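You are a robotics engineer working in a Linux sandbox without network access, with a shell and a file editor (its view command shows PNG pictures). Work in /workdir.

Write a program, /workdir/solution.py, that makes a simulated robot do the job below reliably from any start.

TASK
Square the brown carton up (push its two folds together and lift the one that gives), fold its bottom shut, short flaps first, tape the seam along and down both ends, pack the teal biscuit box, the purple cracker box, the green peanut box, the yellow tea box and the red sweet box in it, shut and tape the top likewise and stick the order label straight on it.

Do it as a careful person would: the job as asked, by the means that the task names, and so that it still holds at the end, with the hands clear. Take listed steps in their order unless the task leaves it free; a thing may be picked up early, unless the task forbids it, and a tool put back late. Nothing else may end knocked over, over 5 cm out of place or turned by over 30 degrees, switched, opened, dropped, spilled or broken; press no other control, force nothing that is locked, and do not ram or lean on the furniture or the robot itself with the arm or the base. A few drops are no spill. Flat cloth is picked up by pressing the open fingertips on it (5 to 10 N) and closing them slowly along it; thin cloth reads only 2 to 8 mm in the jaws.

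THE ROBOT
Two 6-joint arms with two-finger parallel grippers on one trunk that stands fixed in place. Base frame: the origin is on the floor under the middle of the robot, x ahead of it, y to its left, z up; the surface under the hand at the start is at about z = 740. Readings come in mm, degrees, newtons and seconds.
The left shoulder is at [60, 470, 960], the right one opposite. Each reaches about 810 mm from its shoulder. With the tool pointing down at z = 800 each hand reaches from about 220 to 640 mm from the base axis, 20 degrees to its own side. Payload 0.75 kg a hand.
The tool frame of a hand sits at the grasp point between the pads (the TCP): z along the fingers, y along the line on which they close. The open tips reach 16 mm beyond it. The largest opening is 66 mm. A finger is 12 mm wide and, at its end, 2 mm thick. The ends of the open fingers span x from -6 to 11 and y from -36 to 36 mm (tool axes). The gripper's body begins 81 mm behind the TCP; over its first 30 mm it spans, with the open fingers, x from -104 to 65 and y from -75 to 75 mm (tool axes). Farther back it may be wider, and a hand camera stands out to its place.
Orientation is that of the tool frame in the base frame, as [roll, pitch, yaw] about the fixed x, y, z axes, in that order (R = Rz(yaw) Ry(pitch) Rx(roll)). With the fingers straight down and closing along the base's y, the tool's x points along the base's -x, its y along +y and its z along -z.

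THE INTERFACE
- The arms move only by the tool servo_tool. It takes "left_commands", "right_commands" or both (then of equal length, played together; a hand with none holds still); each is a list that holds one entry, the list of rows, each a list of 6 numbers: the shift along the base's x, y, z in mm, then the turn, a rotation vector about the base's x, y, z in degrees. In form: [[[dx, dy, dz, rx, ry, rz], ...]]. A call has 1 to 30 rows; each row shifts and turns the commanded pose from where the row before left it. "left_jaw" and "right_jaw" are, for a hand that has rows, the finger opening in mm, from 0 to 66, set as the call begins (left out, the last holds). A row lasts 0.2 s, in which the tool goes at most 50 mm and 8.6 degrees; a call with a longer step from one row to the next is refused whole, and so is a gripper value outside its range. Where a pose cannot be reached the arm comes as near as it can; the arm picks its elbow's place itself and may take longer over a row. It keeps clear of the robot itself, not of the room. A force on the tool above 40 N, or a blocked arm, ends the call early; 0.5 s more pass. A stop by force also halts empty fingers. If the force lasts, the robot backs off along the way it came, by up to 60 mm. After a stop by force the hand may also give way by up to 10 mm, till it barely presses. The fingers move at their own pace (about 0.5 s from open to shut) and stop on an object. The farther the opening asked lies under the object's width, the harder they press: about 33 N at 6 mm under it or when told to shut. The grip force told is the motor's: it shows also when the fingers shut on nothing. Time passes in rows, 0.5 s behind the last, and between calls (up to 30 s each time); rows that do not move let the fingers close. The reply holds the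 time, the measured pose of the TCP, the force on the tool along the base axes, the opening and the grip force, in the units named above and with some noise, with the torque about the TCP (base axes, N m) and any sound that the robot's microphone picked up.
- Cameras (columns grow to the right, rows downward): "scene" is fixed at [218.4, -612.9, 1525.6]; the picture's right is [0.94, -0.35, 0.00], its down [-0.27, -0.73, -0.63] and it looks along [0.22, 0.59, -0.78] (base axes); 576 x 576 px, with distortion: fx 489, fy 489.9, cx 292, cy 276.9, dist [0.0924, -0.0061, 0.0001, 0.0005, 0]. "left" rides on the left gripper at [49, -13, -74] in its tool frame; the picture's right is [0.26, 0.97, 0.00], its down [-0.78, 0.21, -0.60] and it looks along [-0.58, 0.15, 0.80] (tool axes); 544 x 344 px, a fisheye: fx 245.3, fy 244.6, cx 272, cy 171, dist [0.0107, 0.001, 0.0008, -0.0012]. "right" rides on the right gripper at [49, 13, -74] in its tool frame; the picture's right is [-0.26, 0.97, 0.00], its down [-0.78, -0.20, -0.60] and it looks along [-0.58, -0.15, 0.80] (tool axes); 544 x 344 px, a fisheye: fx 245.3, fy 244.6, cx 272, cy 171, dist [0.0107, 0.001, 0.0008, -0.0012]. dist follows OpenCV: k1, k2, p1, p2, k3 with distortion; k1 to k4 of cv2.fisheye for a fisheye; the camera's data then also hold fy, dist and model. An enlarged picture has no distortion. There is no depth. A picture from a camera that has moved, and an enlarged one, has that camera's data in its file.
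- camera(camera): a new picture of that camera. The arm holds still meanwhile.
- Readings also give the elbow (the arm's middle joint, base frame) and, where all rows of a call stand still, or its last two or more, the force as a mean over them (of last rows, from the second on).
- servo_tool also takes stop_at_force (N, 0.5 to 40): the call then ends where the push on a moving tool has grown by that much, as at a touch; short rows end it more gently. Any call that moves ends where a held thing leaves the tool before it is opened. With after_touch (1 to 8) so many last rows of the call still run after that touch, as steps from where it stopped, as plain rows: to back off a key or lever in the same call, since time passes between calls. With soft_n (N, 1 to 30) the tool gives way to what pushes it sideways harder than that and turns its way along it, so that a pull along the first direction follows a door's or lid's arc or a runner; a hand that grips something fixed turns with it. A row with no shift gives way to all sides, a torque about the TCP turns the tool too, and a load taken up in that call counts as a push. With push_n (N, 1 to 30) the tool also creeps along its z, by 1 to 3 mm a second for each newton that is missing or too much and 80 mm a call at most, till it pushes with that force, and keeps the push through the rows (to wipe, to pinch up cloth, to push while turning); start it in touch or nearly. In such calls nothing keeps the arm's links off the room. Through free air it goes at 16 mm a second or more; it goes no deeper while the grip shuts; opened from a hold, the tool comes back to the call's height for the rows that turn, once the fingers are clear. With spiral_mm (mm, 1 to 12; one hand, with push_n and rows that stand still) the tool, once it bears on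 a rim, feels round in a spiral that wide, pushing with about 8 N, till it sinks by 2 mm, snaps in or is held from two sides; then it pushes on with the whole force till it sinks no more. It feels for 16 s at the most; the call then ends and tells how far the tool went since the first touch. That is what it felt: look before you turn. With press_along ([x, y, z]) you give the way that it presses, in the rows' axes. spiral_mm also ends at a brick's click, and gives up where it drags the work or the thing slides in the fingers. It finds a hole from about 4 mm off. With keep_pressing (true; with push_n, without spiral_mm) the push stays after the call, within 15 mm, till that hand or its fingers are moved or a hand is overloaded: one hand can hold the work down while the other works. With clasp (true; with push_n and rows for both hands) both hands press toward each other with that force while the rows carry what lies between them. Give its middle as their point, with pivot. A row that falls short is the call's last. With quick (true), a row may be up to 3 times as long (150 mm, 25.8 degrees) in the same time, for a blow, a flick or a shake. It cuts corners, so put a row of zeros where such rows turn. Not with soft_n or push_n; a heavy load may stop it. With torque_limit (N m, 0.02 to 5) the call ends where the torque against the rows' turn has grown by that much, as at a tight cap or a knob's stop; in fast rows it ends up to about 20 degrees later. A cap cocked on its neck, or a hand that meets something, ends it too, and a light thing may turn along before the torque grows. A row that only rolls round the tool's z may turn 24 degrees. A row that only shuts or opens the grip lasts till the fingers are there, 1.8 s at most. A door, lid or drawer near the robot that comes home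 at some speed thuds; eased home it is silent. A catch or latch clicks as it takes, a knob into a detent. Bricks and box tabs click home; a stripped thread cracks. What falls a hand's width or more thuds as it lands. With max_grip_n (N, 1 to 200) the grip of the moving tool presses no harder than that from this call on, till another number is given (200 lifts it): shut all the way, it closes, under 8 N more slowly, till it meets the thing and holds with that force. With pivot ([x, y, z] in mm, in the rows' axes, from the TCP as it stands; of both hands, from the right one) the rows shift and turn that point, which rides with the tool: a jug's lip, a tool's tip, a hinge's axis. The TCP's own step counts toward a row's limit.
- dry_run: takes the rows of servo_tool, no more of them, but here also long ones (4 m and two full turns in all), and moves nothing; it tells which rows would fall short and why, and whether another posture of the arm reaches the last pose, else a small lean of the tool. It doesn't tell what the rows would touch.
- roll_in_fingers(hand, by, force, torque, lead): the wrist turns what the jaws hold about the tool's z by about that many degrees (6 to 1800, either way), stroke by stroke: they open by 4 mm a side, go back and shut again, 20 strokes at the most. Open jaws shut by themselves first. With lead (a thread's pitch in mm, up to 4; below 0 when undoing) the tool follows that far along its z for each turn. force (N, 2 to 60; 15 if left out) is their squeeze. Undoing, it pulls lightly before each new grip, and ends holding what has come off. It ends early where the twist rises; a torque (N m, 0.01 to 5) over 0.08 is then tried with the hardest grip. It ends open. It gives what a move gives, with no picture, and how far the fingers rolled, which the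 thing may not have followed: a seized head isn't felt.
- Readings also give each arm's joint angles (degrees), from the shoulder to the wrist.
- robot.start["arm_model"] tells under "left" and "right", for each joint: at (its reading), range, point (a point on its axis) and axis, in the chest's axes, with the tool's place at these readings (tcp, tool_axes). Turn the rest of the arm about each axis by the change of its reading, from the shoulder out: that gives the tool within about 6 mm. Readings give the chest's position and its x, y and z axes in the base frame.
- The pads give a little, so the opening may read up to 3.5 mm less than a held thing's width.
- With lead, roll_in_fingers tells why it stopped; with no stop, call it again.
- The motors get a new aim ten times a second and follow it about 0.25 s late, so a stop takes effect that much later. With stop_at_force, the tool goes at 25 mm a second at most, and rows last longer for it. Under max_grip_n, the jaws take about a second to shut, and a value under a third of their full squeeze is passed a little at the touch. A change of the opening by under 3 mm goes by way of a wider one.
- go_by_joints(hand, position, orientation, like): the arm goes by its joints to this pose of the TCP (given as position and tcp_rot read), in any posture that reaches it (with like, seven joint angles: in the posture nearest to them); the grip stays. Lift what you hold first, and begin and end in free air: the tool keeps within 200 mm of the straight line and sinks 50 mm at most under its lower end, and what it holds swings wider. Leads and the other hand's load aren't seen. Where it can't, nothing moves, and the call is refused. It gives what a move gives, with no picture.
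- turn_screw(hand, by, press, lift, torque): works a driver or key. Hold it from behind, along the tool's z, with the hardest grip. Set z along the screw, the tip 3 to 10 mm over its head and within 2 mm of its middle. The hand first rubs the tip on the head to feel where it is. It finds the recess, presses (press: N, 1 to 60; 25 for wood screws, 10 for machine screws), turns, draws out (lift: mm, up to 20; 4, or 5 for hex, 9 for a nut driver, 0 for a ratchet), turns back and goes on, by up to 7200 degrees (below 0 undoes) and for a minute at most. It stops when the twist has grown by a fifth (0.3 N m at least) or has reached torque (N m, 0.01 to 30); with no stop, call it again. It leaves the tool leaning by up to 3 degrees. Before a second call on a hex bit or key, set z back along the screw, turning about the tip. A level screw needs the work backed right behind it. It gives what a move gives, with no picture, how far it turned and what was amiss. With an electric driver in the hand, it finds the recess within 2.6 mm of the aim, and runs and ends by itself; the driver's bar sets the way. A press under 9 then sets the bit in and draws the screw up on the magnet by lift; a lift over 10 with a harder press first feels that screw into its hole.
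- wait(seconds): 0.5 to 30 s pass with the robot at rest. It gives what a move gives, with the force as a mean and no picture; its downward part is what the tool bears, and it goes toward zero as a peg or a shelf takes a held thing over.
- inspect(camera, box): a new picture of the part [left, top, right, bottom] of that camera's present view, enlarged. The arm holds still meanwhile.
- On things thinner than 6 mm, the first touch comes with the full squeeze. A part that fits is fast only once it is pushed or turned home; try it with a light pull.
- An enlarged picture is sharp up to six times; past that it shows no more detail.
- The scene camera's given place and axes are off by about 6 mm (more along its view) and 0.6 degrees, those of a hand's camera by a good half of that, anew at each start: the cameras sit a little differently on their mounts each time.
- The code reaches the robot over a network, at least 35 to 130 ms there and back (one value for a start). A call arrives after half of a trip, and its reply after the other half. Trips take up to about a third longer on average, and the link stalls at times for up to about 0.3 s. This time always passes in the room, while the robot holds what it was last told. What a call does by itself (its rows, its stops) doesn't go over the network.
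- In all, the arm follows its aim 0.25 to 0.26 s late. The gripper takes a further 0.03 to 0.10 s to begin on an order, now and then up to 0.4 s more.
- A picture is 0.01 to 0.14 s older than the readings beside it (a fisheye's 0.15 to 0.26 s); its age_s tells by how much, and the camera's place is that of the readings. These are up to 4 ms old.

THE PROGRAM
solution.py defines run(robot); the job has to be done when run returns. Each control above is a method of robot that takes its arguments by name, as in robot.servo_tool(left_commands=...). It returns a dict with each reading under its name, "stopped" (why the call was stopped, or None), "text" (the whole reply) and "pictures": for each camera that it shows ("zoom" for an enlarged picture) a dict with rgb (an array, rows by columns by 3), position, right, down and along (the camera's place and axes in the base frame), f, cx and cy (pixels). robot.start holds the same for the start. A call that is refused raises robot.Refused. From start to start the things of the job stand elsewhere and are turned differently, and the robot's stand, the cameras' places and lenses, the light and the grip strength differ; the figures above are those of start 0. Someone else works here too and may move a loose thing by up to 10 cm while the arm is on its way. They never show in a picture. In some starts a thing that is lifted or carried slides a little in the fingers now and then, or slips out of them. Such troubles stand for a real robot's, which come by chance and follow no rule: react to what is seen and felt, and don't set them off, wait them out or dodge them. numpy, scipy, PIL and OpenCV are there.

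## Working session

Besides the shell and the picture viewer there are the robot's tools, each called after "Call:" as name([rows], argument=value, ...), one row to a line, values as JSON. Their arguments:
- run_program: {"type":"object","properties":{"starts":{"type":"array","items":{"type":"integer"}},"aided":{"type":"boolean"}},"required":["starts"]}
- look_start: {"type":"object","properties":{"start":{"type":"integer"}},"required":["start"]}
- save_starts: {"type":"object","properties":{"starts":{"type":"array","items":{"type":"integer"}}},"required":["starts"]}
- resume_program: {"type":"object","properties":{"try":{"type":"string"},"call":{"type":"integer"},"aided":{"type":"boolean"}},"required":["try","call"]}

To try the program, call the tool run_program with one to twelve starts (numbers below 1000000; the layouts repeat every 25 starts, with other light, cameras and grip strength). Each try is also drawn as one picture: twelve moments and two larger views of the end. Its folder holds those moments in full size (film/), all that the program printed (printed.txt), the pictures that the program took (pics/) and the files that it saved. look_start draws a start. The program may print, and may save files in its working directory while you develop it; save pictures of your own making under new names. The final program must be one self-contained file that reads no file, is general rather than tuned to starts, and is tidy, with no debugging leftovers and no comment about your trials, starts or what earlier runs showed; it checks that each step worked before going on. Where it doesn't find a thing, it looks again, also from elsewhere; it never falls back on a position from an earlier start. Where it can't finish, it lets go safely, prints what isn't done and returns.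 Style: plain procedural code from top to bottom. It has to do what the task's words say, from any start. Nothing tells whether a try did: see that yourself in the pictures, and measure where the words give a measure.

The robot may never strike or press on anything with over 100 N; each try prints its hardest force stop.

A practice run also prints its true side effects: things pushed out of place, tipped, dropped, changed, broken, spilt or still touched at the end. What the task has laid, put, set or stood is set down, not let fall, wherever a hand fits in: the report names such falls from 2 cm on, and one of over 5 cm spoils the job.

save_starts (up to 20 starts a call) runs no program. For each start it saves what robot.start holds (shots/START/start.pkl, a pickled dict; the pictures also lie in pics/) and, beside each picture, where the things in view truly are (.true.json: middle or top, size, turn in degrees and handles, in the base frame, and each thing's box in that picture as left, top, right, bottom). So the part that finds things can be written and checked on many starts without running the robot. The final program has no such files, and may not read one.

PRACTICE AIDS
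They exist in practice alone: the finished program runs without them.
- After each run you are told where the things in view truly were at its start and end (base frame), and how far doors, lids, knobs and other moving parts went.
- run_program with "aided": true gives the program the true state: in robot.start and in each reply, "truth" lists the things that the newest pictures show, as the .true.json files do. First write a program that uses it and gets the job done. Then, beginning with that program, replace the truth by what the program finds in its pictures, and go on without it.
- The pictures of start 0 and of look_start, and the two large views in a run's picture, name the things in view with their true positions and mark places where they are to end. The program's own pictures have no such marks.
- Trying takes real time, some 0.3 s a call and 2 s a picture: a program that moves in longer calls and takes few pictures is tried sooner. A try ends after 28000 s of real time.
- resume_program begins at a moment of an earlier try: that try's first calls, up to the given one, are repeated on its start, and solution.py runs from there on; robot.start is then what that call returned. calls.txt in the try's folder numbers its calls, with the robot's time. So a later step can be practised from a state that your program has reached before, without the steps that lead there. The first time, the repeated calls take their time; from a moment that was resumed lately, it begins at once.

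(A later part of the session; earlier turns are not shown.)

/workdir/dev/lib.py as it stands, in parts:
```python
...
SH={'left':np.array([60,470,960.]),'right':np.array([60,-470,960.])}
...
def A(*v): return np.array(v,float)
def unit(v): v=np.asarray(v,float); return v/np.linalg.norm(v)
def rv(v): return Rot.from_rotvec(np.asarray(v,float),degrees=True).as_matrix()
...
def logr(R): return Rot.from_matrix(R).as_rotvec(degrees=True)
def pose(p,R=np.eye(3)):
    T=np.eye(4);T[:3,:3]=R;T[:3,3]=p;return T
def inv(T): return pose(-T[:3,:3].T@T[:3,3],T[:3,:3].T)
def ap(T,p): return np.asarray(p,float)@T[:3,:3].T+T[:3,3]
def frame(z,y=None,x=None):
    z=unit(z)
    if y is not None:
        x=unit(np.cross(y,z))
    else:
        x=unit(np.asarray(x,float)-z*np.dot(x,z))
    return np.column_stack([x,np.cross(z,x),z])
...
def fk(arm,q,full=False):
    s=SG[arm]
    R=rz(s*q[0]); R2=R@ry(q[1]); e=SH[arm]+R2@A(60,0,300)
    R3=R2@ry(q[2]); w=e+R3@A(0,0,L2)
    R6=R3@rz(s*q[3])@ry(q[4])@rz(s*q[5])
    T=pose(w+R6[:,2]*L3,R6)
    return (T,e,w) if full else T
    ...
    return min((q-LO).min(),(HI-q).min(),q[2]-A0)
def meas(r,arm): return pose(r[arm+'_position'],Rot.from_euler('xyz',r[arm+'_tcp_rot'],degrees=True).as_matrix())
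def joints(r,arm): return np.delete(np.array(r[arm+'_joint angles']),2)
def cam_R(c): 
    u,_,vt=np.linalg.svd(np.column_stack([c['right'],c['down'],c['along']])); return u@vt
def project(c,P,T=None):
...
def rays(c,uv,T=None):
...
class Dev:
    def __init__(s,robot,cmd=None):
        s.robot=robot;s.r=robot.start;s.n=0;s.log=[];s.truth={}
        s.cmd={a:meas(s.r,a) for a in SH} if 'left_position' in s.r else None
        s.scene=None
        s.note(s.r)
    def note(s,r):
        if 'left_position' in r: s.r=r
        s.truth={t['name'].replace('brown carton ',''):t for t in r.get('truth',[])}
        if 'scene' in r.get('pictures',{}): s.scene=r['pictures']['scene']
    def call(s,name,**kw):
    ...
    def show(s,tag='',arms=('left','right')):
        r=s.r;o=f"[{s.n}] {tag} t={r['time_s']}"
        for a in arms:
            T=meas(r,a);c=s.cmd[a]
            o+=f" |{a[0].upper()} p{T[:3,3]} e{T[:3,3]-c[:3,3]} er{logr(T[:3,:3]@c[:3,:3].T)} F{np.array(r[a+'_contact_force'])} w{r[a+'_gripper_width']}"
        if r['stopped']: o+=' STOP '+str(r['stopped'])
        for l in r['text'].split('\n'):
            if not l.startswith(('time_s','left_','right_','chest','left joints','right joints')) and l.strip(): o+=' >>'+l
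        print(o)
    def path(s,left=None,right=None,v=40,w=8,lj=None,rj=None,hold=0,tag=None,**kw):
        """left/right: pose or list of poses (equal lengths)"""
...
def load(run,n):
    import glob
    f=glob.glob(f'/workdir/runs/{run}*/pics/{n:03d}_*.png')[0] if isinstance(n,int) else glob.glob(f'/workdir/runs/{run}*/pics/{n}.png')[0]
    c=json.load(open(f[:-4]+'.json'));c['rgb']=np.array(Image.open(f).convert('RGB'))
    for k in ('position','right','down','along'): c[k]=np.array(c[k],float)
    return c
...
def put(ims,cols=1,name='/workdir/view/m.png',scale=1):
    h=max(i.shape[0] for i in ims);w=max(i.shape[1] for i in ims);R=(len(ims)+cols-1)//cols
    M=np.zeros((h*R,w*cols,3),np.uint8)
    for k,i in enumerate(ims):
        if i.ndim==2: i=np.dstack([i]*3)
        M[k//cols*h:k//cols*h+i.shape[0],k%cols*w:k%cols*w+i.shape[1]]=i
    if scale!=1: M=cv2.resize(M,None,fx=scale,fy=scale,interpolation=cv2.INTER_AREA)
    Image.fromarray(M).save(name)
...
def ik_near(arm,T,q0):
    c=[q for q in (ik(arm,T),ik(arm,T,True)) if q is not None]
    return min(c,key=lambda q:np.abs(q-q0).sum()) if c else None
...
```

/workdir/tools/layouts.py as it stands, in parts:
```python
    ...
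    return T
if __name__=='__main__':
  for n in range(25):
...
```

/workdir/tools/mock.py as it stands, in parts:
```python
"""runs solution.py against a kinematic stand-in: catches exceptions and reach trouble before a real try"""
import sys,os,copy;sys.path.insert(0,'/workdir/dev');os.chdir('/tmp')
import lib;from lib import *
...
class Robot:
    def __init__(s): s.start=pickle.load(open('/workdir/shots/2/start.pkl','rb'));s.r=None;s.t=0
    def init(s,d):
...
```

View /workdir/view/m.png

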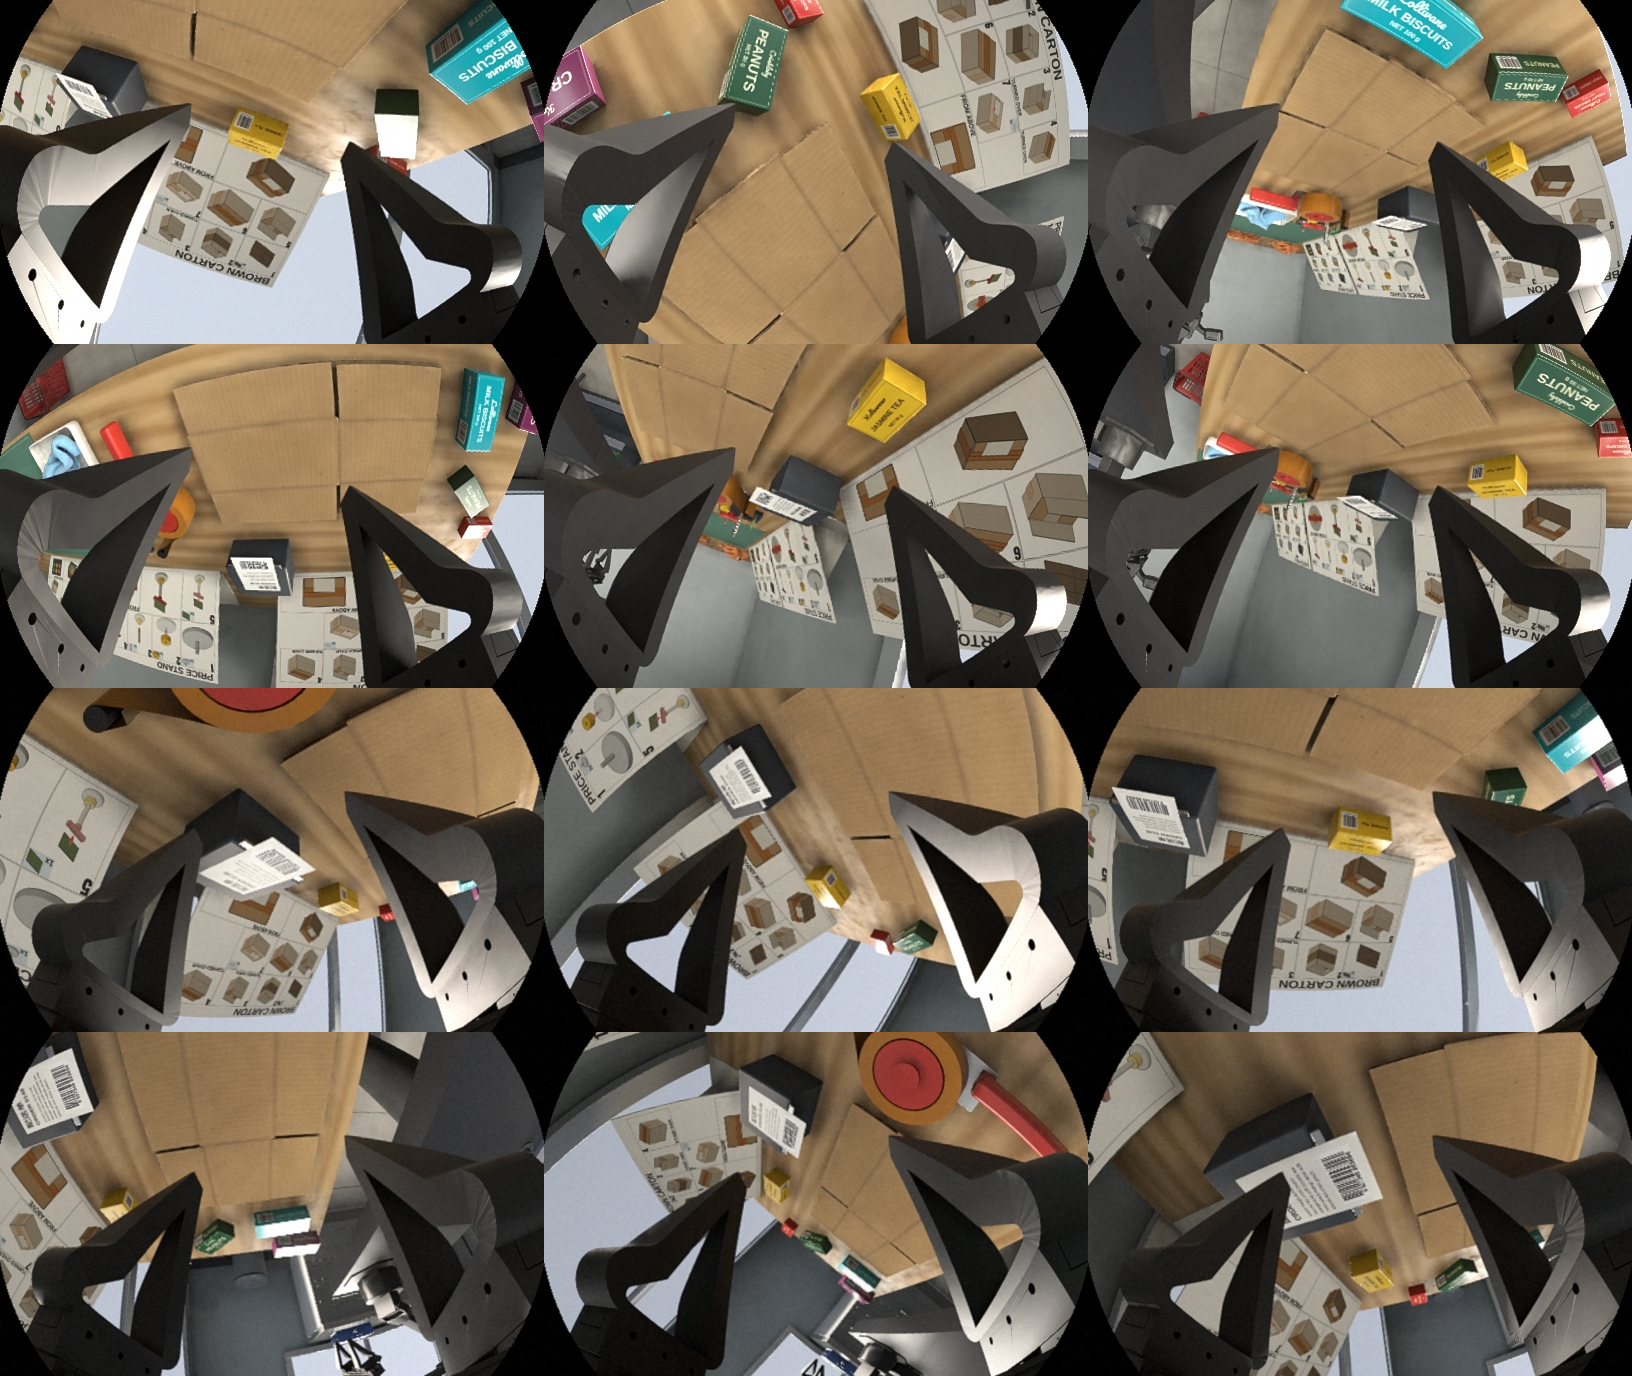

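```bash
cd /workdir; mkdir -p cal; cat > cal/feat.py <<'EOF'
import sys;sys.path.insert(0,'/workdir/dev')
from lib import *
def views(run):
    st,log=pickle.load(open(f'/workdir/runs/{run}/log.pkl','rb'));V=[];last=st
    for name,kw,r,cmd in log:
        if 'left_position' in r: prev=last;last=r
        if name=='camera':
            a=kw['camera'];c=dict(r['pictures'][a]);c['arm']=a
            if a!='scene': c['q']=joints(last,a);c['T']=meas(last,a);c['q0']=joints(prev,a);c['F']=np.array(last[a+'_contact_force']);c['cmd']=cmd[a]
            c['C']=pose(c['position'],cam_R(c));V.append(c)
    return st,log,V
if __name__=='__main__':
    st,log,V=views('043_start2')
    ims=[]
    for a in SH:
        S=np.stack([cv2.cvtColor(c['rgb'],cv2.COLOR_RGB2LAB).astype(float) for c in V if c['arm']==a])
        ch=np.percentile(np.hypot(S[...,1]-128,S[...,2]-128),80,axis=0)
        m=cv2.GaussianBlur(ch,(0,0),1.5)>11
        ims+=[np.clip(ch*6,0,255).astype(np.uint8),m.astype(np.uint8)*255]
        print(np.array([inv(c['T'])@c['C'] for c in V if c['arm']==a])[:3,:3,3])
        print([ (inv(fk(a,c['q']))@c['T'])[:3,3].round(1).tolist() for c in V if c['arm']==a][:6])
    put(ims,2)
EOF
timeout 100 python3 cal/feat.py
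```

```text
[[ 48.7 -12.9 -74.7]
 [ 49.  -13.  -74.7]
 [ 49.  -13.  -74.7]]
[[-0.6, 0.3, -0.3], [0.2, 0.0, 0.1], [-0.2, -0.7, 0.0], [-0.0, -0.1, -0.4], [0.4, -0.8, 0.4], [0.2, 0.7, -0.1]]
[[ 48.9  12.6 -73.9]
 [ 48.9  12.6 -74.2]
 [ 48.8  12.7 -73.7]]
[[-0.2, 0.1, -0.5], [0.1, 0.7, -0.0], [0.3, 0.2, -0.1], [0.2, -0.0, 0.1], [-0.7, -0.3, -0.8], [0.2, 0.1, -0.7]]
```

View /workdir/view/m.png

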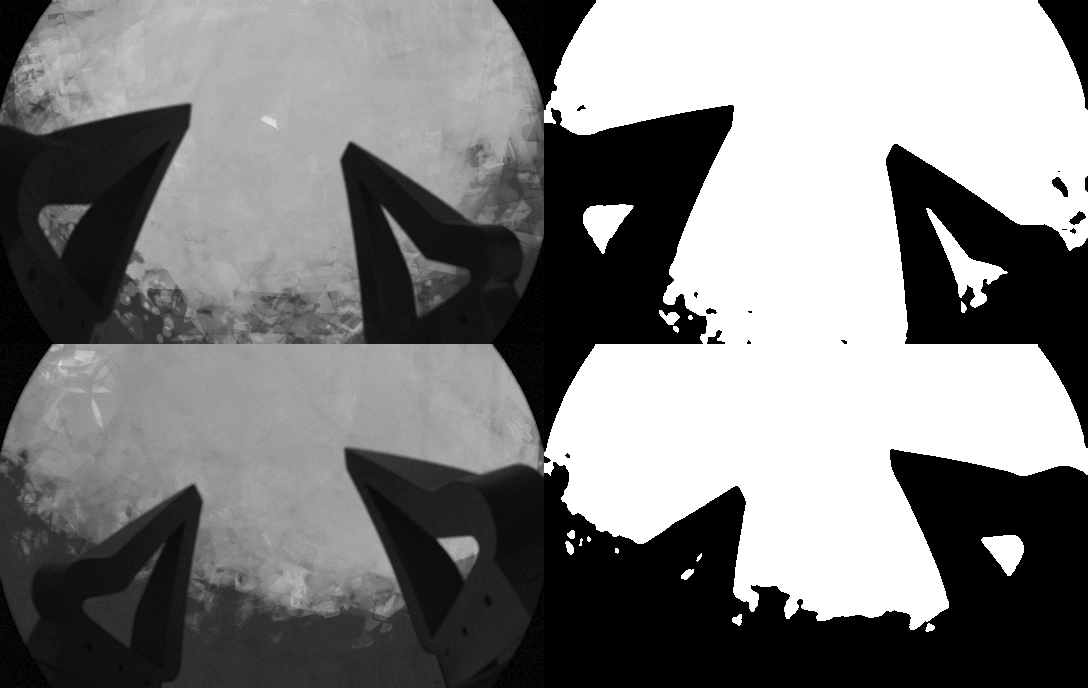

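```bash
cd /workdir; cat > cal/ba.py <<'EOF'
import sys;sys.path.insert(0,'/workdir/dev');sys.path.insert(0,'/workdir/cal')
from lib import *
from feat import views
import scipy.sparse as sp
from scipy.sparse.linalg import spsolve
def fmask(arm):
    m=np.zeros((344,544),np.uint8);cv2.circle(m,(272,171),268,255,-1)
    cv2.fillPoly(m,[np.array([(0,116),(55,124),(196,94),(198,132),(144,242),(114,320),(130,344),(0,344)]),np.array([(349,132),(332,160),(351,260),(356,344),(544,344),(534,236),(505,216),(470,214)])],0)
    return m if arm=='left' else m[:,::-1].copy()
def undist(c,uv):
    o,d=rays(c,uv,np.eye(4));return d
def plane_feats(c,T,ext,res,sift):
    u=np.arange(ext[0],ext[1],res);v=np.arange(ext[3],ext[2],-res);U,Vv=np.meshgrid(u,v)
    P=ap(T,np.column_stack([U.ravel(),Vv.ravel(),0*U.ravel()]))
    uv=project(c,P,c['C']).astype(np.float32).reshape(*U.shape,2)
    g=cv2.cvtColor(c['rgb'],cv2.COLOR_RGB2GRAY)
    im=cv2.remap(g,uv[...,0]-.5,uv[...,1]-.5,cv2.INTER_CUBIC)
    M=fmask(c['arm']) if c['arm']!='scene' else np.full(g.shape,255,np.uint8)
    m=cv2.remap(M,uv[...,0]-.5,uv[...,1]-.5,cv2.INTER_NEAREST)
    D=P-c['C'][:3,3];r=np.linalg.norm(D,axis=1);cosi=-(D@T[:3,2])/r
    m[((cosi<.3)|(D@c['C'][:3,2]<.3*r)).reshape(m.shape)]=0
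    m=cv2.erode(m,np.ones((7,7),np.uint8))
    k,de=sift.detectAndCompute(im,m)
    if de is None: return np.zeros((0,2)),np.zeros((0,3)),np.zeros((0,128),np.float32),np.zeros(0),im
    p=np.array([x.pt for x in k]);W=ap(T,np.column_stack([ext[0]+(p[:,0]-.25)*res,ext[3]-(p[:,1]-.25)*res,0*p[:,0]]))
    de=np.sqrt(de/de.sum(1,keepdims=True))
    return project(c,W,c['C']),W,de,np.array([x.angle for x in k]),im
def solve(C,X,ci,pi,D,prior,w=(1/30,1/4),it=15,cut=1.5,f=245):
    """C poses, X points, D unit rays in camera; residual in px"""
    C=[c.copy() for c in C];X=X.copy();n=len(C);m=len(X)
    e1=np.cross(D,A(0,1,0));e1/=np.linalg.norm(e1,axis=1)[:,None];E=np.stack([e1,np.cross(D,e1)],1)
    for k in range(it):
        R=np.array([c[:3,:3] for c in C])[ci];t=np.array([c[:3,3] for c in C])[ci]
        v=X[pi]-t;r=np.linalg.norm(v,axis=1);Ew=np.einsum('nij,nkj->nki',R,E)*f
        res=np.einsum('nki,ni->nk',Ew,v)/r[:,None]
        e=np.linalg.norm(res,axis=1);s=max(cut,20*.6**k);wt=1/np.sqrt(1+(e/s)**2)**(1 if k<6 else 2)
        u=v/r[:,None];Jp=(Ew-res[:,:,None]*u[:,None,:])/r[:,None,None];Jr=np.cross(Ew,u[:,None,:])*np.pi/180
        J=np.concatenate([-Jp,Jr,Jp],2)*wt[:,None,None]
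        cols=np.concatenate([ci[:,None]*6+np.arange(6),6*n+pi[:,None]*3+np.arange(3)],1)
        rows=np.arange(2*len(ci)).reshape(-1,2,1)+0*cols[:,None,:]
        Jm=sp.csr_matrix((J.ravel(),(rows.ravel(),(cols[:,None,:]+0*rows).ravel())),shape=(2*len(ci),6*n+3*m))
        pw=np.r_[np.tile(np.repeat(w,3),n),np.full(3*m,1/500)]
        pr=np.r_[np.concatenate([np.r_[c[:3,3]-p[:3,3],logr(c[:3,:3]@p[:3,:3].T)] for c,p in zip(C,prior)]),np.zeros(3*m)]
        H=(Jm.T@Jm+sp.diags(pw**2)).tocsc();g=Jm.T@(res*wt[:,None]).ravel()+pw**2*pr
        dx=-spsolve(H,g)
        C=[pose(c[:3,3]+d[:3],rv(d[3:])@c[:3,:3]) for c,d in zip(C,dx[:6*n].reshape(-1,6))];X+=dx[6*n:].reshape(-1,3)
    return C,X,e
def match(V,F,gate,epi=None):
    bf=cv2.BFMatcher();pairs=[]
    for i in range(len(V)):
        for j in range(i):
            a,b=F[i],F[j]
            if len(a[0])<5 or len(b[0])<5: continue
            S=a[2]@b[2].T
            S[np.linalg.norm(a[1][:,None]-b[1][None],axis=2)>gate]=0
            S[np.abs((a[3][:,None]-b[3][None]+180)%360-180)>25]=0
            if epi:
                da=rays(V[i],a[0],V[i]['C'])[1];db=rays(V[j],b[0],V[j]['C'])[1];t=unit(V[i]['C'][:3,3]-V[j]['C'][:3,3])
                na=np.cross(t,da);na/=np.linalg.norm(na,axis=1)[:,None]
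                S[np.abs(na@db.T)*245>epi]=0
            k=S.argmax(1);best=S.max(1);S2=S.copy();S2[np.arange(len(k)),k]=0;sec=np.maximum(S2.max(1),.8)
            ok=(S.argmax(0)[k]==np.arange(len(k)))&(np.sqrt(2-2*best)<.7*np.sqrt(2-2*sec))
            if ok.sum()>=(2 if epi else 4): pairs+=[(i,p,j,k[p]) for p in np.flatnonzero(ok)]
    return pairs
def tracks(V,F,pairs):
    off=np.cumsum([0]+[len(f[0]) for f in F]);p=np.array(pairs)
    G=sp.coo_matrix((np.ones(len(p)),(off[p[:,0]]+p[:,1],off[p[:,2]]+p[:,3])),shape=(off[-1],)*2)
    n,lab=sp.csgraph.connected_components(G,directed=False)
    cnt=np.bincount(lab);idx=np.flatnonzero(cnt[lab]>=3);ci=np.searchsorted(off,idx,'right')-1
    u,pi=np.unique(lab[idx],return_inverse=True)
    W=np.vstack([f[1] for f in F])[idx];D=np.vstack([undist(c,f[0]) for c,f in zip(V,F)])[idx]
    X=np.array([np.median(W[pi==k],0) for k in range(len(u))])
    return X,ci,pi,D
if __name__=='__main__':
    run=sys.argv[1];st,log,V=views(run);sift=cv2.SIFT_create(1200,contrastThreshold=.02)
    prior=[c['C'] for c in V]
    planes=[(pose((0,0,765)),(250,800,-650,420)),(pose((850,0,830),frame((-.6,0,.8),y=(0,1,0))),(-200,250,-750,420))]
    for rnd in range(2):
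        obs=[]
        for T,ext in planes:
            F=[plane_feats(c,T,ext,1.2,sift) for c in V]
            pairs=match(V,F,110 if rnd==0 else 60,None if rnd==0 else 5);obs.append(tracks(V,F,pairs));print(len(pairs),len(obs[-1][0]),len(obs[-1][1]))
            if rnd==1: put([f[4] for f in F[:16]],8,f'/workdir/view/p{len(obs)}.png',.5)
        X=np.vstack([o[0] for o in obs]);ci=np.concatenate([o[1] for o in obs]);pi=np.r_[obs[0][2],obs[1][2]+len(obs[0][0])];D=np.vstack([o[3] for o in obs])
        C,X,e=solve([c['C'] for c in V],X,ci,pi,D,prior,cut=.7)
        print('median',np.median(e).round(2),(e<1.5).mean().round(2),np.bincount(ci[e<1.5],minlength=len(V)))
        for c,k in zip(V,C): c['C']=k
    pickle.dump((C,X,ci,pi,D,e),open(f'/workdir/cal/{run}.pkl','wb'))
    for c,p in zip(V,prior): print(c['arm'][0],c['C'][:3,3]-p[:3,3],logr(c['C'][:3,:3]@p[:3,:3].T),c.get('q'))
EOF
time timeout 560 python3 cal/ba.py 043_start2
```

```text
22962 1508 11051
38352 1687 15644
median 0.5 0.64 [648 311 529 442 231 378 332 486 564 280 490 284 389 385 318 558 441 139 373 412 647 441 441 258 586 304  73 443 300 412 385 269 108 196 310 170 293 333 230 118 356 302 251  90 204 391 375 343 335]
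25487 1571 12015
39208 1988 16630
median 0.42 0.68 [745 420 591 560 312 414 316 595 664 298 571 376 491 445 408 603 577 156 451 491 707 576 526 278 633 336  65 477 364 439 437 325 101 226 379 222 310 418 225 116 403 283 303  99 202 422 401 397 365]
s [ 22.6 -16.4  20.8] [ 2.5  0.2 -0.9] None
l [2.4 6.1 3. ] [-0.4  3.1  0.4] [ 57.9  23.  100.6 -51.1  42.2  97.4]
l [ 4.  -3.5  6.9] [-1.3  2.  -0.5] [ 55.1   0.7 101.   -6.9  60.2  19.7]
l [ 4.3  4.3 -0.8] [-0.6  3.   0.4] [ 54.5  20.4 106.1 -63.5  53.9 -36.5]
l [ 4.2  8.8 -2.6] [-0.5  3.6  0.3] [  61.    34.9   88.4  -72.5   27.9 -159.1]
l [ 9.4 -2.3 10.3] [-1.4 -0.2  1.6] [ 37.7  -5.6 128.8  18.1  37.3 -50.4]
l [9.1 0.6 6.8] [-1.2  0.7  1.5] [47.6 24.6 93.6 32.  43.7 15.6]
l [1.  0.8 1.1] [-1.2  3.2 -2. ] [64.9 42.3 37.2 -5.8 92.8 40.4]
l [ 5.1 -3.6  7. ] [-2.   1.7 -0.3] [47.2  6.8 96.6 -0.9 74.8  6.5]
l [ 7.8 -3.8  9.1] [-2.3 -1.2  0.2] [ 18.6  45.4  47.4  27.8  78.  -61.7]
l [ 7.9 -5.5  5.6] [-2.6  0.  -1. ] [ 26.1  27.1  67.7  -5.6  76.9 -69.6]
l [12.8  0.7 11.2] [-0.4 -0.7  2.6] [ 30.7   5.6 121.5  53.5  32.4 -72.8]
l [12.3  1.8 15.5] [-1.3 -1.7  1.8] [ 2.6 20.5 90.4 62.8 69.4 32.4]
l [ 5.1 -5.  -0.7] [-1.9  1.8 -1.8] [ 47.6  30.8  58.7 -21.2  70.6 -80.9]
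l [12.9  3.9 12.3] [ 0.1 -0.8  2.6] [ 25.5   4.1 125.9  46.2  16.8 -64.3]
l [ 8.5 -6.3  9.6] [-2.3 -0.2  0.6] [ 31.6  -3.7 109.2  20.   62.4 -48.8]
l [ 5.1  5.  -2.8] [-0.1  3.6  0. ] [ 58.9  31.9  85.9 -66.7  70.7 -15.9]
l [ 4.3 -2.9  3.4] [-2.3  0.5  0.5] [ 39.9  23.5  89.8   4.3  67.9 -67.4]
l [ 8.4 -4.7  3.4] [-2.3  0.4 -1.7] [ 27.1  33.   57.  -17.6  83.  -72. ]
l [12.1  3.2 12.4] [-0.9 -0.6  1.8] [ 17.8   6.5 108.   53.5  28.9  41.6]
l [ 2.6 -1.   3. ] [-1.8  2.2 -1.7] [51.7 35.  48.3 -1.3 93.9 26.7]
l [ 5.6  0.6 -0.2] [-1.4  2.2 -0.3] [ 46.6  32.8  76.8 -46.2  55.4 -27.1]
l [7.5 1.8 7.4] [-1.6  1.4  0.8] [51.4 13.8 99.1 22.4 37.8 80.2]
l [9.6 0.4 8. ] [-1.8 -0.1  1.6] [30.2 43.5 66.4 53.  74.4  2. ]
l [ 3.6 -2.6  3.7] [-2.   2.2 -1. ] [50.2 29.8 61.5  5.3 85.9 14.4]
r [-10.1   0.6 -10.5] [-0.3 -0.9  1.3] [ 19.3  23.1  93.   16.2  45.  -52.7]
r [-5.5  2.4 -5.6] [ 0.4 -2.   1.2] [ 39.4  15.5 101.7  40.3  58.1 -67.3]
r [-6.2  4.6 -2. ] [ 0.1 -1.4  0.9] [ 58.2  17.7  96.9 -39.2  56.4   4.7]
r [-3.7  0.7 -1.2] [ 0.4 -1.4  0.6] [49.2 43.2 48.7  0.7 88.1 15.5]
r [-4.4  2.3  0.5] [ 0.2 -1.7  0.7] [ 53.5  43.3  59.2 -14.   51.4  21.1]
r [-8.4 -3.4 -4.3] [-0.5 -1.4  0.2] [ 32.9  35.   54.7  -8.5  68.  -92.1]
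r [-5.5 -2.4 -4.8] [ 0.2 -1.5  0.5] [ 34.9  27.5  65.   18.8  87.7 -68.1]
r [-9.5  4.4 -9.2] [ 0.2 -1.4  1.8] [  30.4   -8.9  144.3   72.1   19.6 -120.8]
r [-13.2   0.1 -11.8] [-0.7 -1.   0.8] [   9.    -0.2  116.9   39.9   32.1 -140.9]
r [-6.8  1.7 -2.6] [-0.1 -1.3  0.6] [ 47.6  19.7  84.  -23.1  61.1 -34. ]
r [-8.6 -3.1 -7.7] [-0.4 -1.   0.3] [ 22.1  55.7  28.9  12.1  93.1 -60.2]
r [-6.8  4.4 -5.2] [ 0.2 -1.4  1.4] [ 48.   10.5 112.3 -23.5  28.   44.5]
r [-8.4  0.2 -3.5] [-0.6 -1.   0.5] [ 38.1  29.4  72.3 -28.7  61.5 -47. ]
r [-11.7  -2.2 -17. ] [-0.4 -1.2  1. ] [ -1.4 -18.9 129.5  53.8  72.4 -83.7]
r [-12.9   2.6 -15.2] [ 0.1 -1.   1.5] [  -1.1   -4.6  139.3   74.8   56.1 -129.1]
r [-5.9  0.1  3.8] [ 0.4 -2.   0.4] [  59.3   35.9   59.8  -31.    67.9 -141.1]
r [ -9.6   1.2 -12.3] [ 0.4 -1.6  1.3] [  18.3   -1.3  129.6   65.6   53.8 -118.9]
r [-8.4  1.1 -4.5] [-0.5 -1.4  0.8] [ 32.8  35.3  76.7   1.5  32.2 -73.5]
r [-2.5  0.8 -3.7] [ 0.7 -1.8  1.1] [ 44.1  27.4  78.8  17.3  70.7 -70.8]
r [-7.3  1.4 -9.1] [-0.  -1.   1.5] [ 26.6   3.2 114.5  12.4  50.5 -56.7]
r [-4.9  3.3 -3.4] [ 0.4 -1.4  1.2] [50.1 18.8 94.  -5.  55.2  3.1]
r [-9.9 -0.3 -8. ] [-0.7 -1.4  0.7] [ 27.9  -1.6 113.3   6.3  27.4 -87.7]
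r [ -9.8  -3.  -12.3] [-0.1 -1.7  1.2] [ 17.5  18.3  91.   41.9  59.  -55.6]
r [-8.1  2.5 -4. ] [ 0.6 -2.1  1.5] [ 48.3  14.9 107.2  43.5  18.4  32.9]
real	2m27.891s
user	3m47.657s
sys	0m4.539s
```

```bash
cd /workdir; (timeout 500 python3 cal/ba.py 043_start9 > cal/9.txt 2>&1 &) ; cat > cal/fit.py <<'EOF'
import sys;sys.path.insert(0,'/workdir/dev');sys.path.insert(0,'/workdir/cal')
from lib import *
from feat import views
from scipy.optimize import least_squares
np.set_printoptions(precision=2)
def grav(a,q):
    """rough gravity torques (Nm)"""
    def U(q):
        T,e,w=fk(a,q,True);s=SH[a]
        return 9.81e-3*(0.8*(s+.7*(e-s))[2]+0.75*(e+.55*(w-e))[2]+0.12*(w+T[:3,2]*45)[2]+0.65*ap(T,(-8,0,-95))[2])
    u=U(q);return np.array([(U(q+1e-3*np.eye(6)[i])-u)/np.radians(1e-3) for i in range(6)])
run=sys.argv[1];st,log,V=views(run);C,X,ci,pi,D,e=pickle.load(open(f'/workdir/cal/{run}.pkl','rb'))
H=[(c,k) for c,k in zip(V,C) if c['arm']!='scene']
for c,k in H: c['tau']=grav(c['arm'],c['q']);c['M']=inv(c['T'])@c['C'];c['dir']=np.sign(c['q']-c['q0'])
M0={a:pose(np.mean([c['M'][:3,3] for c,k in H if c['arm']==a],0),Rot.from_matrix([c['M'][:3,:3] for c,k in H if c['arm']==a]).mean().as_matrix()) for a in SH}
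def fit(terms,show=False):
    nt=len(terms)
    def res(x):
        G=pose(x[:3],rv(x[3:6]));o=[]
        for c,k in H:
            a=c['arm'];p=x[7:].reshape(2,-1)[int(a=='right')];dq=p[6:12].copy()
            for i,t in enumerate(terms): dq+=p[12+6*i:18+6*i]*t(c)
            T=fk(a,c['q']+dq)@pose(p[:3],rv(p[3:6]))@M0[a]
            c0=A(500,0,900);K=pose(c0,np.eye(3))@G@pose((k[:3,3]-c0)*(1+x[6]/100),k[:3,:3])
            o.append(np.r_[T[:3,3]-K[:3,3],logr(T[:3,:3]@K[:3,:3].T)*5])
        return np.r_[np.ravel(o),x[7:]*np.tile(np.r_[[.3]*3,[2.5]*3,[.3]*6,[.5]*6*nt],2)]
    x=least_squares(res,np.zeros(7+2*(12+6*nt)),loss='soft_l1',f_scale=1.5).x
    r=res(x)[:6*len(H)].reshape(-1,6);print('rms mm',np.sqrt((r[:,:3]**2).sum(1).mean()).round(2),'deg',(np.sqrt((r[:,3:]**2).sum(1).mean())/5).round(2),'G',x[:7])
    for p in x[7:].reshape(2,-1): print('  ',*p.reshape(-1,6))
    if show: print(r.round(1))
print(np.array([c['tau'] for c,k in H]).std(0),np.array([c['tau'] for c,k in H]).mean(0))
fit([]);fit([lambda c:c['tau']]);fit([lambda c:c['tau'],lambda c:np.tanh(c['tau']/.05)]);fit([lambda c:c['tau'],lambda c:c['dir']])
fit([lambda c:np.radians(c['q'])]);fit([lambda c:c['tau'],lambda c:np.radians(c['q'])],len(sys.argv)>2)
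EOF
time timeout 500 python3 cal/fit.py 043_start2
```

```text
[0.   1.66 0.24 0.26 0.17 0.02] [-0.   -6.55 -3.42  0.06 -0.11  0.  ]
rms mm 0.94 deg 0.18 G [ 5.22 -2.46  3.35 -2.02 -0.36  1.19  0.36]
   [-1.18  1.91  2.27 -0.34  0.09  0.02] [-1.21 -0.36 -0.26  4.24 -1.48 -1.3 ]
   [-0.05  0.87 -3.12  0.01  0.22 -0.02] [ 0.29 -0.01 -0.34 -2.2   0.1  -1.35]
rms mm 0.93 deg 0.17 G [ 5.17 -2.3   3.14 -2.   -0.33  1.21  0.37]
   [-1.15  1.88  2.27 -0.33  0.1   0.02] [-1.22 -0.38 -0.48  4.24 -1.49 -1.3 ] [-0.   -0.   -0.07 -0.13  0.02 -1.17]
   [-0.04  0.88 -3.11  0.02  0.22 -0.02] [ 0.29  0.06 -0.25 -2.16  0.11 -1.38] [ 0.    0.    0.03 -0.03  0.14  1.33]
rms mm 0.92 deg 0.17 G [ 5.24 -2.39  3.24 -1.99 -0.34  1.19  0.37]
   [-1.2   1.92  2.34 -0.34  0.09  0.02] [-1.22 -0.28 -0.3   4.23 -1.46 -1.31] [ 0.   -0.   -0.04  0.06  0.18 -0.05] [ 0.    0.1   0.11 -0.08 -0.04 -0.17]
   [-0.04  0.9  -3.12  0.02  0.22 -0.02] [ 0.28  0.03 -0.19 -2.17  0.1  -1.38] [-0.    0.    0.02 -0.01  0.19  0.02] [-0.   -0.01  0.07  0.   -0.01  0.19]
rms mm 0.91 deg 0.16 G [ 5.11 -2.23  3.15 -1.99 -0.33  1.21  0.32]
   [-1.17  1.84  2.25 -0.33  0.1   0.02] [-1.22 -0.37 -0.42  4.23 -1.49 -1.3 ] [ 0.   -0.   -0.06  0.1  -0.03 -1.32] [-0.   -0.02 -0.03 -0.09 -0.01 -0.03]
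   [-0.07  0.82 -2.97  0.02  0.22 -0.02] [ 0.31  0.1  -0.25 -2.16  0.11 -1.36] [0.   0.01 0.03 0.14 0.15 0.98] [-0.01  0.02 -0.03 -0.07 -0.01 -0.03]
rms mm 0.91 deg 0.17 G [ 4.86 -1.65  3.18 -1.99 -0.31  1.24  0.37]
   [-1.12  1.88  2.3  -0.33  0.11  0.02] [-1.32 -0.47  0.22  4.25 -1.41 -1.29] [ 0.11 -0.1  -0.18 -0.09 -0.1  -0.02]
   [-0.05  0.9  -3.05  0.01  0.22 -0.02] [ 0.37  0.06 -0.56 -2.15  0.05 -1.38] [-0.02  0.04  0.08 -0.02  0.09 -0.04]
rms mm 0.91 deg 0.16 G [ 4.87 -1.66  3.28 -1.98 -0.32  1.24  0.39]
   [-1.11  1.9   2.33 -0.34  0.11  0.02] [-1.35 -0.66  0.62  4.23 -1.37 -1.28] [-0.   -0.04  0.11  0.4   0.07 -1.01] [ 0.14 -0.29 -0.2  -0.26 -0.11 -0.01]
   [-0.04  0.92 -3.1   0.01  0.22 -0.02] [ 0.36 -0.04 -0.39 -2.15  0.06 -1.39] [ 0.   -0.02  0.04 -0.19  0.05  1.12] [-0.01 -0.06  0.06  0.07  0.07 -0.03]
real	0m43.142s
user	0m34.122s
sys	0m0.088s
```

```bash
cd /workdir
cat > cal/lag.py <<'EOF'
import sys;sys.path.insert(0,'/workdir/dev');sys.path.insert(0,'/workdir/cal')
from lib import *
from feat import views
from scipy.optimize import least_squares
np.set_printoptions(precision=2)
def grav(a,q):
    def U(q):
        T,e,w=fk(a,q,True);s=SH[a]
        return 9.81e-3*(0.8*(s+.7*(e-s))[2]+0.75*(e+.55*(w-e))[2]+0.12*(w+T[:3,2]*45)[2]+0.65*ap(T,(-8,0,-95))[2])
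    u=U(q);return np.array([(U(q+1e-3*np.eye(6)[i])-u)/np.radians(1e-3) for i in range(6)])
for run in ('043_start2','043_start9'):
  st,log,V=views(run)
  for a in SH:
    H=[c for c in V if c['arm']==a]
    tau=np.array([grav(a,c['q']) for c in H]);dq=np.array([c['q']-c['q0'] for c in H]);dr=np.clip(dq/3,-1,1)
    def err(x): return np.array([c['q']-ik_near(a,pose(c['cmd'][:3,3]+x[:3],c['cmd'][:3,:3]@rv(x[3:6])),c['q']) for c in H])
    def res(x): return np.r_[(err(x)+dr*(x[6:12]+x[18:24]*np.abs(tau))+tau*x[12:18]).ravel(),x[12:]*.05]
    x=least_squares(res,np.zeros(24),loss='soft_l1',f_scale=.2).x
    print(run,a,'off',x[:6],'\n fr',x[6:12],'sag',x[12:18],'frload',x[18:],'rms',res(x)[:-12].reshape(-1,6).std(0))
    if a=='right' and run[-1]=='2':
        for e,d,t in zip(err(x),dq,tau): print(e,d.round(),t[1:5])
EOF
timeout 300 python3 cal/lag.py
```

```text
043_start2 left off [ 0.64 -1.86  6.    0.19 -1.07 -0.07] 
 fr [0.04 0.26 1.19 0.2  0.17 0.14] sag [0.   0.13 0.18 0.81 0.45 4.55] frload [ 0.    0.08 -0.23 -0.33  0.59  0.84] rms [0.15 0.35 0.4  0.31 0.25 0.28]
043_start2 right off [-2.65 -0.51  9.75 -1.09 -0.69 -0.2 ] 
 fr [ 0.1  -0.04  1.23  0.36  0.12  0.27] sag [ 0.    0.23 -0.03  1.94  0.72  0.93] frload [-0.    0.12 -0.26 -1.52 -0.3   2.65] rms [0.17 0.32 0.5  0.23 0.28 0.3 ]
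[ 0.13  1.03  0.2  -0.76  0.23  0.7 ] [  9.  70. -44.  15. -26. -53.] [-6.93 -3.4   0.16 -0.24]
[-0.03  2.25 -0.53 -0.54 -0.3   0.29] [ 20.  -8.   9.  24.  13. -15.] [-6.07 -3.25  0.38  0.01]
[-0.47  0.6   0.37  0.73 -0.13 -0.77] [ 19.   2.  -5. -80.  -2.  72.] [-6.41 -3.38 -0.33 -0.07]
[ 0.03  1.48 -0.97 -0.15  0.61 -0.36] [ -9.  26. -48.  40.  32.  11.] [-8.61 -3.53 -0.   -0.05]
[-0.3   1.81 -0.33  0.4   0.43 -0.25] [  4.   0.  10. -15. -37.   6.] [-8.85 -3.76 -0.14 -0.35]
[ 0.04  2.67  0.09 -0.02  0.14  0.45] [ -21.   -8.   -4.    6.   17. -113.] [-8.27 -3.75 -0.05 -0.27]
[ 0.22  2.57 -0.61 -0.51 -0.1   0.25] [ 2. -8. 10. 27. 20. 24.] [-7.41 -3.5   0.28 -0.01]
[ 0.11  1.03 -0.07 -0.47  0.09  0.19] [ -4. -36.  79.  53. -68. -53.] [-3.15 -2.89  0.19  0.05]
[-0.35  0.88 -0.3  -0.71  0.64  0.59] [-21.   9. -27. -32.  12. -20.] [-4.7  -3.5   0.26 -0.22]
[-0.29  0.61  0.41 -0.02  0.07 -0.15] [ 39.  20. -33. -63.  29. 107.] [-6.84 -3.62 -0.21 -0.2 ]
[-0.09  0.19  1.44 -0.25 -0.49  0.02] [-26.  36. -55.  35.  32. -26.] [-9.26 -3.52  0.19 -0.05]
[-0.2   2.12 -0.89  0.81  0.66 -0.89] [ 26. -45.  83. -36. -65. 105.] [-5.65 -3.33 -0.13 -0.34]
[-0.22  0.93  0.1   0.54  0.14 -0.1 ] [-10.  19. -40.  -5.  34. -92.] [-7.73 -3.66 -0.26 -0.2 ]
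[-0.02  0.96  0.09 -0.57 -0.37  0.15] [-40. -48.  57.  82.  11. -37.] [-2.51 -3.34  0.55  0.12]
[ 0.01  0.84 -0.72 -0.42 -0.16  0.37] [  0.  14.  10.  21. -16. -45.] [-3.38 -2.65  0.43  0.36]
[-0.06  1.35 -0.6   0.48  0.35  0.01] [ 4.  3. -6. -7.  1. -1.] [-8.22 -3.64 -0.32 -0.13]
[ 0.13  1.62 -0.46 -0.73  0.03 -0.04] [0. 0. 0. 0. 0. 0.] [-4.01 -2.92  0.44  0.24]
[-0.31  0.54  0.92  0.82  0.   -0.97] [ 14.  37. -53. -64. -22.  45.] [-8.2  -3.66  0.05 -0.43]
[-0.18  2.55 -0.83 -0.33  0.07 -0.15] [11. -8.  2. 16. 38.  3.] [-7.31 -3.41  0.24 -0.04]
[ 0.05  1.75  0.12 -0.11 -0.32 -0.06] [-18. -24.  36.  -5. -20.  14.] [-4.83 -3.27  0.14 -0.16]
[-0.29  0.61  0.34  0.41  0.06 -0.55] [ 24.  16. -20. -17.   5.  60.] [-6.54 -3.41 -0.05 -0.2 ]
[ 0.23  1.85 -0.2  -0.56  0.15  0.53] [-22. -20.  19.  11. -28. -91.] [-4.76 -3.71  0.08 -0.47]
[ 0.13  0.91  0.21 -0.66 -0.11  0.07] [-10.  20. -22.  36.  32.  32.] [-6.6  -3.52  0.41 -0.08]
[-0.18  2.19 -0.47  0.17  0.58 -0.27] [ 31.  -3.  16.   2. -41.  88.] [-6.21 -3.46  0.09 -0.33]
043_start9 left off [-0.68 -0.65  6.55  0.22 -1.07 -0.09] 
 fr [ 0.07  0.21 -0.34  0.14  0.23  0.03] sag [ 0.    0.17  0.08  1.02  0.8  -0.34] frload [ 0.    0.09  0.26 -0.37 -0.66  0.35] rms [0.12 0.31 0.25 0.17 0.18 0.21]Traceback (most recent call last):
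  File "/workdir/cal/lag.py", line 18, in <module>
    x=least_squares(res,np.zeros(24),loss='soft_l1',f_scale=.2).x
      ~~~~~~~~~~~~~^^^^^^^^^^^^^^^^^^^^^^^^^^^^^^^^^^^^^^^^^^^^
    return func(*args, **kwargs)
    result = trf(vector_fun.fun, vector_fun.jac, x0, f0, J0, lb, ub, ftol, xtol,
                 gtol, max_nfev, x_scale, loss_function, tr_solver,
                 tr_options.copy(), verbose, callback=callback_wrapped)
    return trf_no_bounds(
        fun, jac, x0, f0, J0, ftol, xtol, gtol, max_nfev, x_scale,
        loss_function, tr_solver, tr_options, verbose, callback=callback)
    f_new = fun(x_new)
    self._update_fun()
    ~~~~~~~~~~~~~~~~^^
    self.f = self.fun_wrapped(xp_copy(self.x))
             ~~~~~~~~~~~~~~~~^^^^^^^^^^^^^^^^^
    return np.atleast_1d(self.fun(x))
                         ~~~~~~~~^^^
    return self.f(x, *self.args, **self.kwargs)
           ~~~~~~^^^^^^^^^^^^^^^^^^^^^^^^^^^^^^
  File "/workdir/cal/lag.py", line 17, in res
    def res(x): return np.r_[(err(x)+dr*(x[6:12]+x[18:24]*np.abs(tau))+tau*x[12:18]).ravel(),x[12:]*.05]
                              ~~~^^^
  File "/workdir/cal/lag.py", line 16, in err
    def err(x): return np.array([c['q']-ik_near(a,pose(c['cmd'][:3,3]+x[:3],c['cmd'][:3,:3]@rv(x[3:6])),c['q']) for c in H])
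                                 ~~~~~~^~~~~~~~~~~~~~~~~~~~~~~~~~~~~~~~~~~~~~~~~~~~~~~~~~~~~~~~~~~~~~~~~~~~~~~~
TypeError: unsupported operand type(s) for -: 'float' and 'NoneType'
```

```bash
cd /workdir; head -5 cal/9.txt | cut -c1-200; timeout 300 python3 cal/fit.py 043_start9 2>&1 | head -8; python3 - <<'EOF'
import sys;sys.path.insert(0,'/workdir/dev')
from lib import *
st=pickle.load(open('shots/2/start.pkl','rb'))
print(json.dumps(st['arm_model']['right']))
print([k for k in st])
C,X,ci,pi,D,e=pickle.load(open('cal/043_start2.pkl','rb'))
good=np.bincount(pi[e<1],minlength=len(X))>=6
c0=A(500,0,900);Y=(X[good]-c0)*1.0036@rv((-2.02,-.36,1.19)).T+c0+A(5.22,-2.46,3.35)
im=np.zeros((1100,1400,3),np.uint8)
for p in Y:
    col=cv2.applyColorMap(np.uint8([[np.clip((p[2]-735)*1.2,0,255)]]),cv2.COLORMAP_JET)[0,0].tolist()[::-1]
    cv2.circle(im,(int(500-p[1]),int(1150-p[0])),2,col,-1)
    cv2.circle(im,(int(p[0]-200),int(1700-p[2])),1,(255,255,255),-1)
put([im],scale=.7)
m=(Y[:,0]<760)
print(np.histogram(Y[m,2],np.arange(730,825,2)))
for lo,hi in ((-750,-200),(-100,400)):
    m=(Y[:,0]>740)&(Y[:,1]>lo)&(Y[:,1]<hi)&(Y[:,0]<1100);P=Y[m];c=np.median(P,0);print(c,np.linalg.svd(P-c)[2][2].round(2).tolist(),np.percentile(P,[2,98],axis=0))
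EOF
```

```text
18947 1198 8430
26733 1058 9450
median 0.38 0.71 [483 292 389 294 122 308 170 344 334 151 369 247 232 234 248 359 421 111 278 281 377 402 339 116 394 233  52 347 242 365 348 240  66 179 247 231 242 309 164 101 288 166 233  79 177 31
21157 1278 9089
27452 1156 9522
[0.   1.65 0.24 0.26 0.17 0.02] [-0.   -6.54 -3.42  0.06 -0.11  0.  ]
rms mm 0.96 deg 0.17 G [  6.24 -10.38  -2.77   0.14  -1.56  -2.39  -0.68]
   [ 1.42 -0.4   2.94  0.02 -0.38  0.04] [ 1.58  0.88 -0.23 -2.91 -3.19 -3.32]
   [ 1.86 -3.06 -0.09  0.08  0.17  0.03] [ 0.06  0.7  -0.31 -1.7  -0.05  2.52]
rms mm 0.92 deg 0.16 G [  6.11 -10.19  -3.12   0.15  -1.53  -2.38  -0.67]
   [ 1.44 -0.39  2.95  0.03 -0.38  0.04] [ 1.58  0.86  0.05 -2.91 -3.17 -3.3 ] [ 0.   -0.    0.07 -0.1   0.32 -0.11]
   [ 1.74 -3.04  0.2   0.09  0.12  0.03] [ 0.07  0.7   0.17 -1.66 -0.05  2.52] [ 0.   -0.    0.15 -0.34 -0.36 -0.81]
rms mm 0.92 deg 0.16 G [  6.09 -10.15  -3.14   0.15  -1.52  -2.37  -0.67]
{"at": [61.34, 21.71, 0.0, 61.66, 0.03, 97.61, 61.06], "range": [[-175.0, 175.0], [-104.0, 70.0], [0.0, 0.0], [2.0, 178.0], [-175.0, 175.0], [-105.0, 126.0], [-175.0, 175.0]], "point": [[60.0, -470.0, -48.0], [60.0, -470.0, 0.0], [60.0, -470.0, 0.0], [139.8, -324.1, 256.7], [235.1, -149.7, 279.8], [282.7, -62.6, 291.3], [281.8, -64.1, 186.6]], "axis": [[0.0, 0.0, 1.0], [-0.8775, 0.4796, 0.0], [0.0, 0.0, 0.0], [-0.8775, 0.4796, 0.0], [0.4764, 0.8716, 0.1155], [-0.8775, 0.4796, 0.0005], [-0.0087, -0.0148, -0.9999]], "slides": [false, false, false, false, false, false, false], "tcp": [281.0, -65.5, 91.6], "tool_axes": [[-1.0, -0.0041, 0.0079], [-0.0042, 0.9999, -0.0148], [-0.0079, -0.0148, -0.9999]]}
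['stopped', 'text', 'time_s', 'left_position', 'left_tcp_rot', 'left_contact_force', 'left_moment', 'left_gripper_width', 'left_grasp_force', 'left_joint angles', 'left_elbow', 'right_position', 'right_tcp_rot', 'right_contact_force', 'right_moment', 'right_gripper_width', 'right_grasp_force', 'right_joint angles', 'right_elbow', 'chest position', 'chest axes', 'pictures', 'arm_model']
(array([  0,   0,   0,   1,   0,   3,   6,   8,   7,   4,   7,  10,  26,   8,  11,  12,  10,   5,   8,  12,  12,   8,   3,  61,  60,   0,   6,  61,   5,   0,   0,   0,   0,   1,   0,   0,   0,   0,
         1,   1,   0,   1,  12,  32, 107,  11,   0]), array([730, 732, 734, 736, 738, 740, 742, 744, 746, 748, 750, 752, 754, 756, 758, 760, 762, 764, 766, 768, 770, 772, 774, 776, 778, 780, 782, 784, 786, 788, 790, 792, 794, 796, 798, 800, 802, 804,
       806, 808, 810, 812, 814, 816, 818, 820, 822, 824]))
[ 804.5 -354.5  848.9] [0.87, -0.01, -0.49] [[ 753.1 -594.1  760.9]
 [ 878.2 -285.5  977. ]]
[811.7  66.4 851.9] [0.87, -0.02, -0.49] [[755.1 -81.9 755.5]
 [880.6 276.3 972.3]]
```

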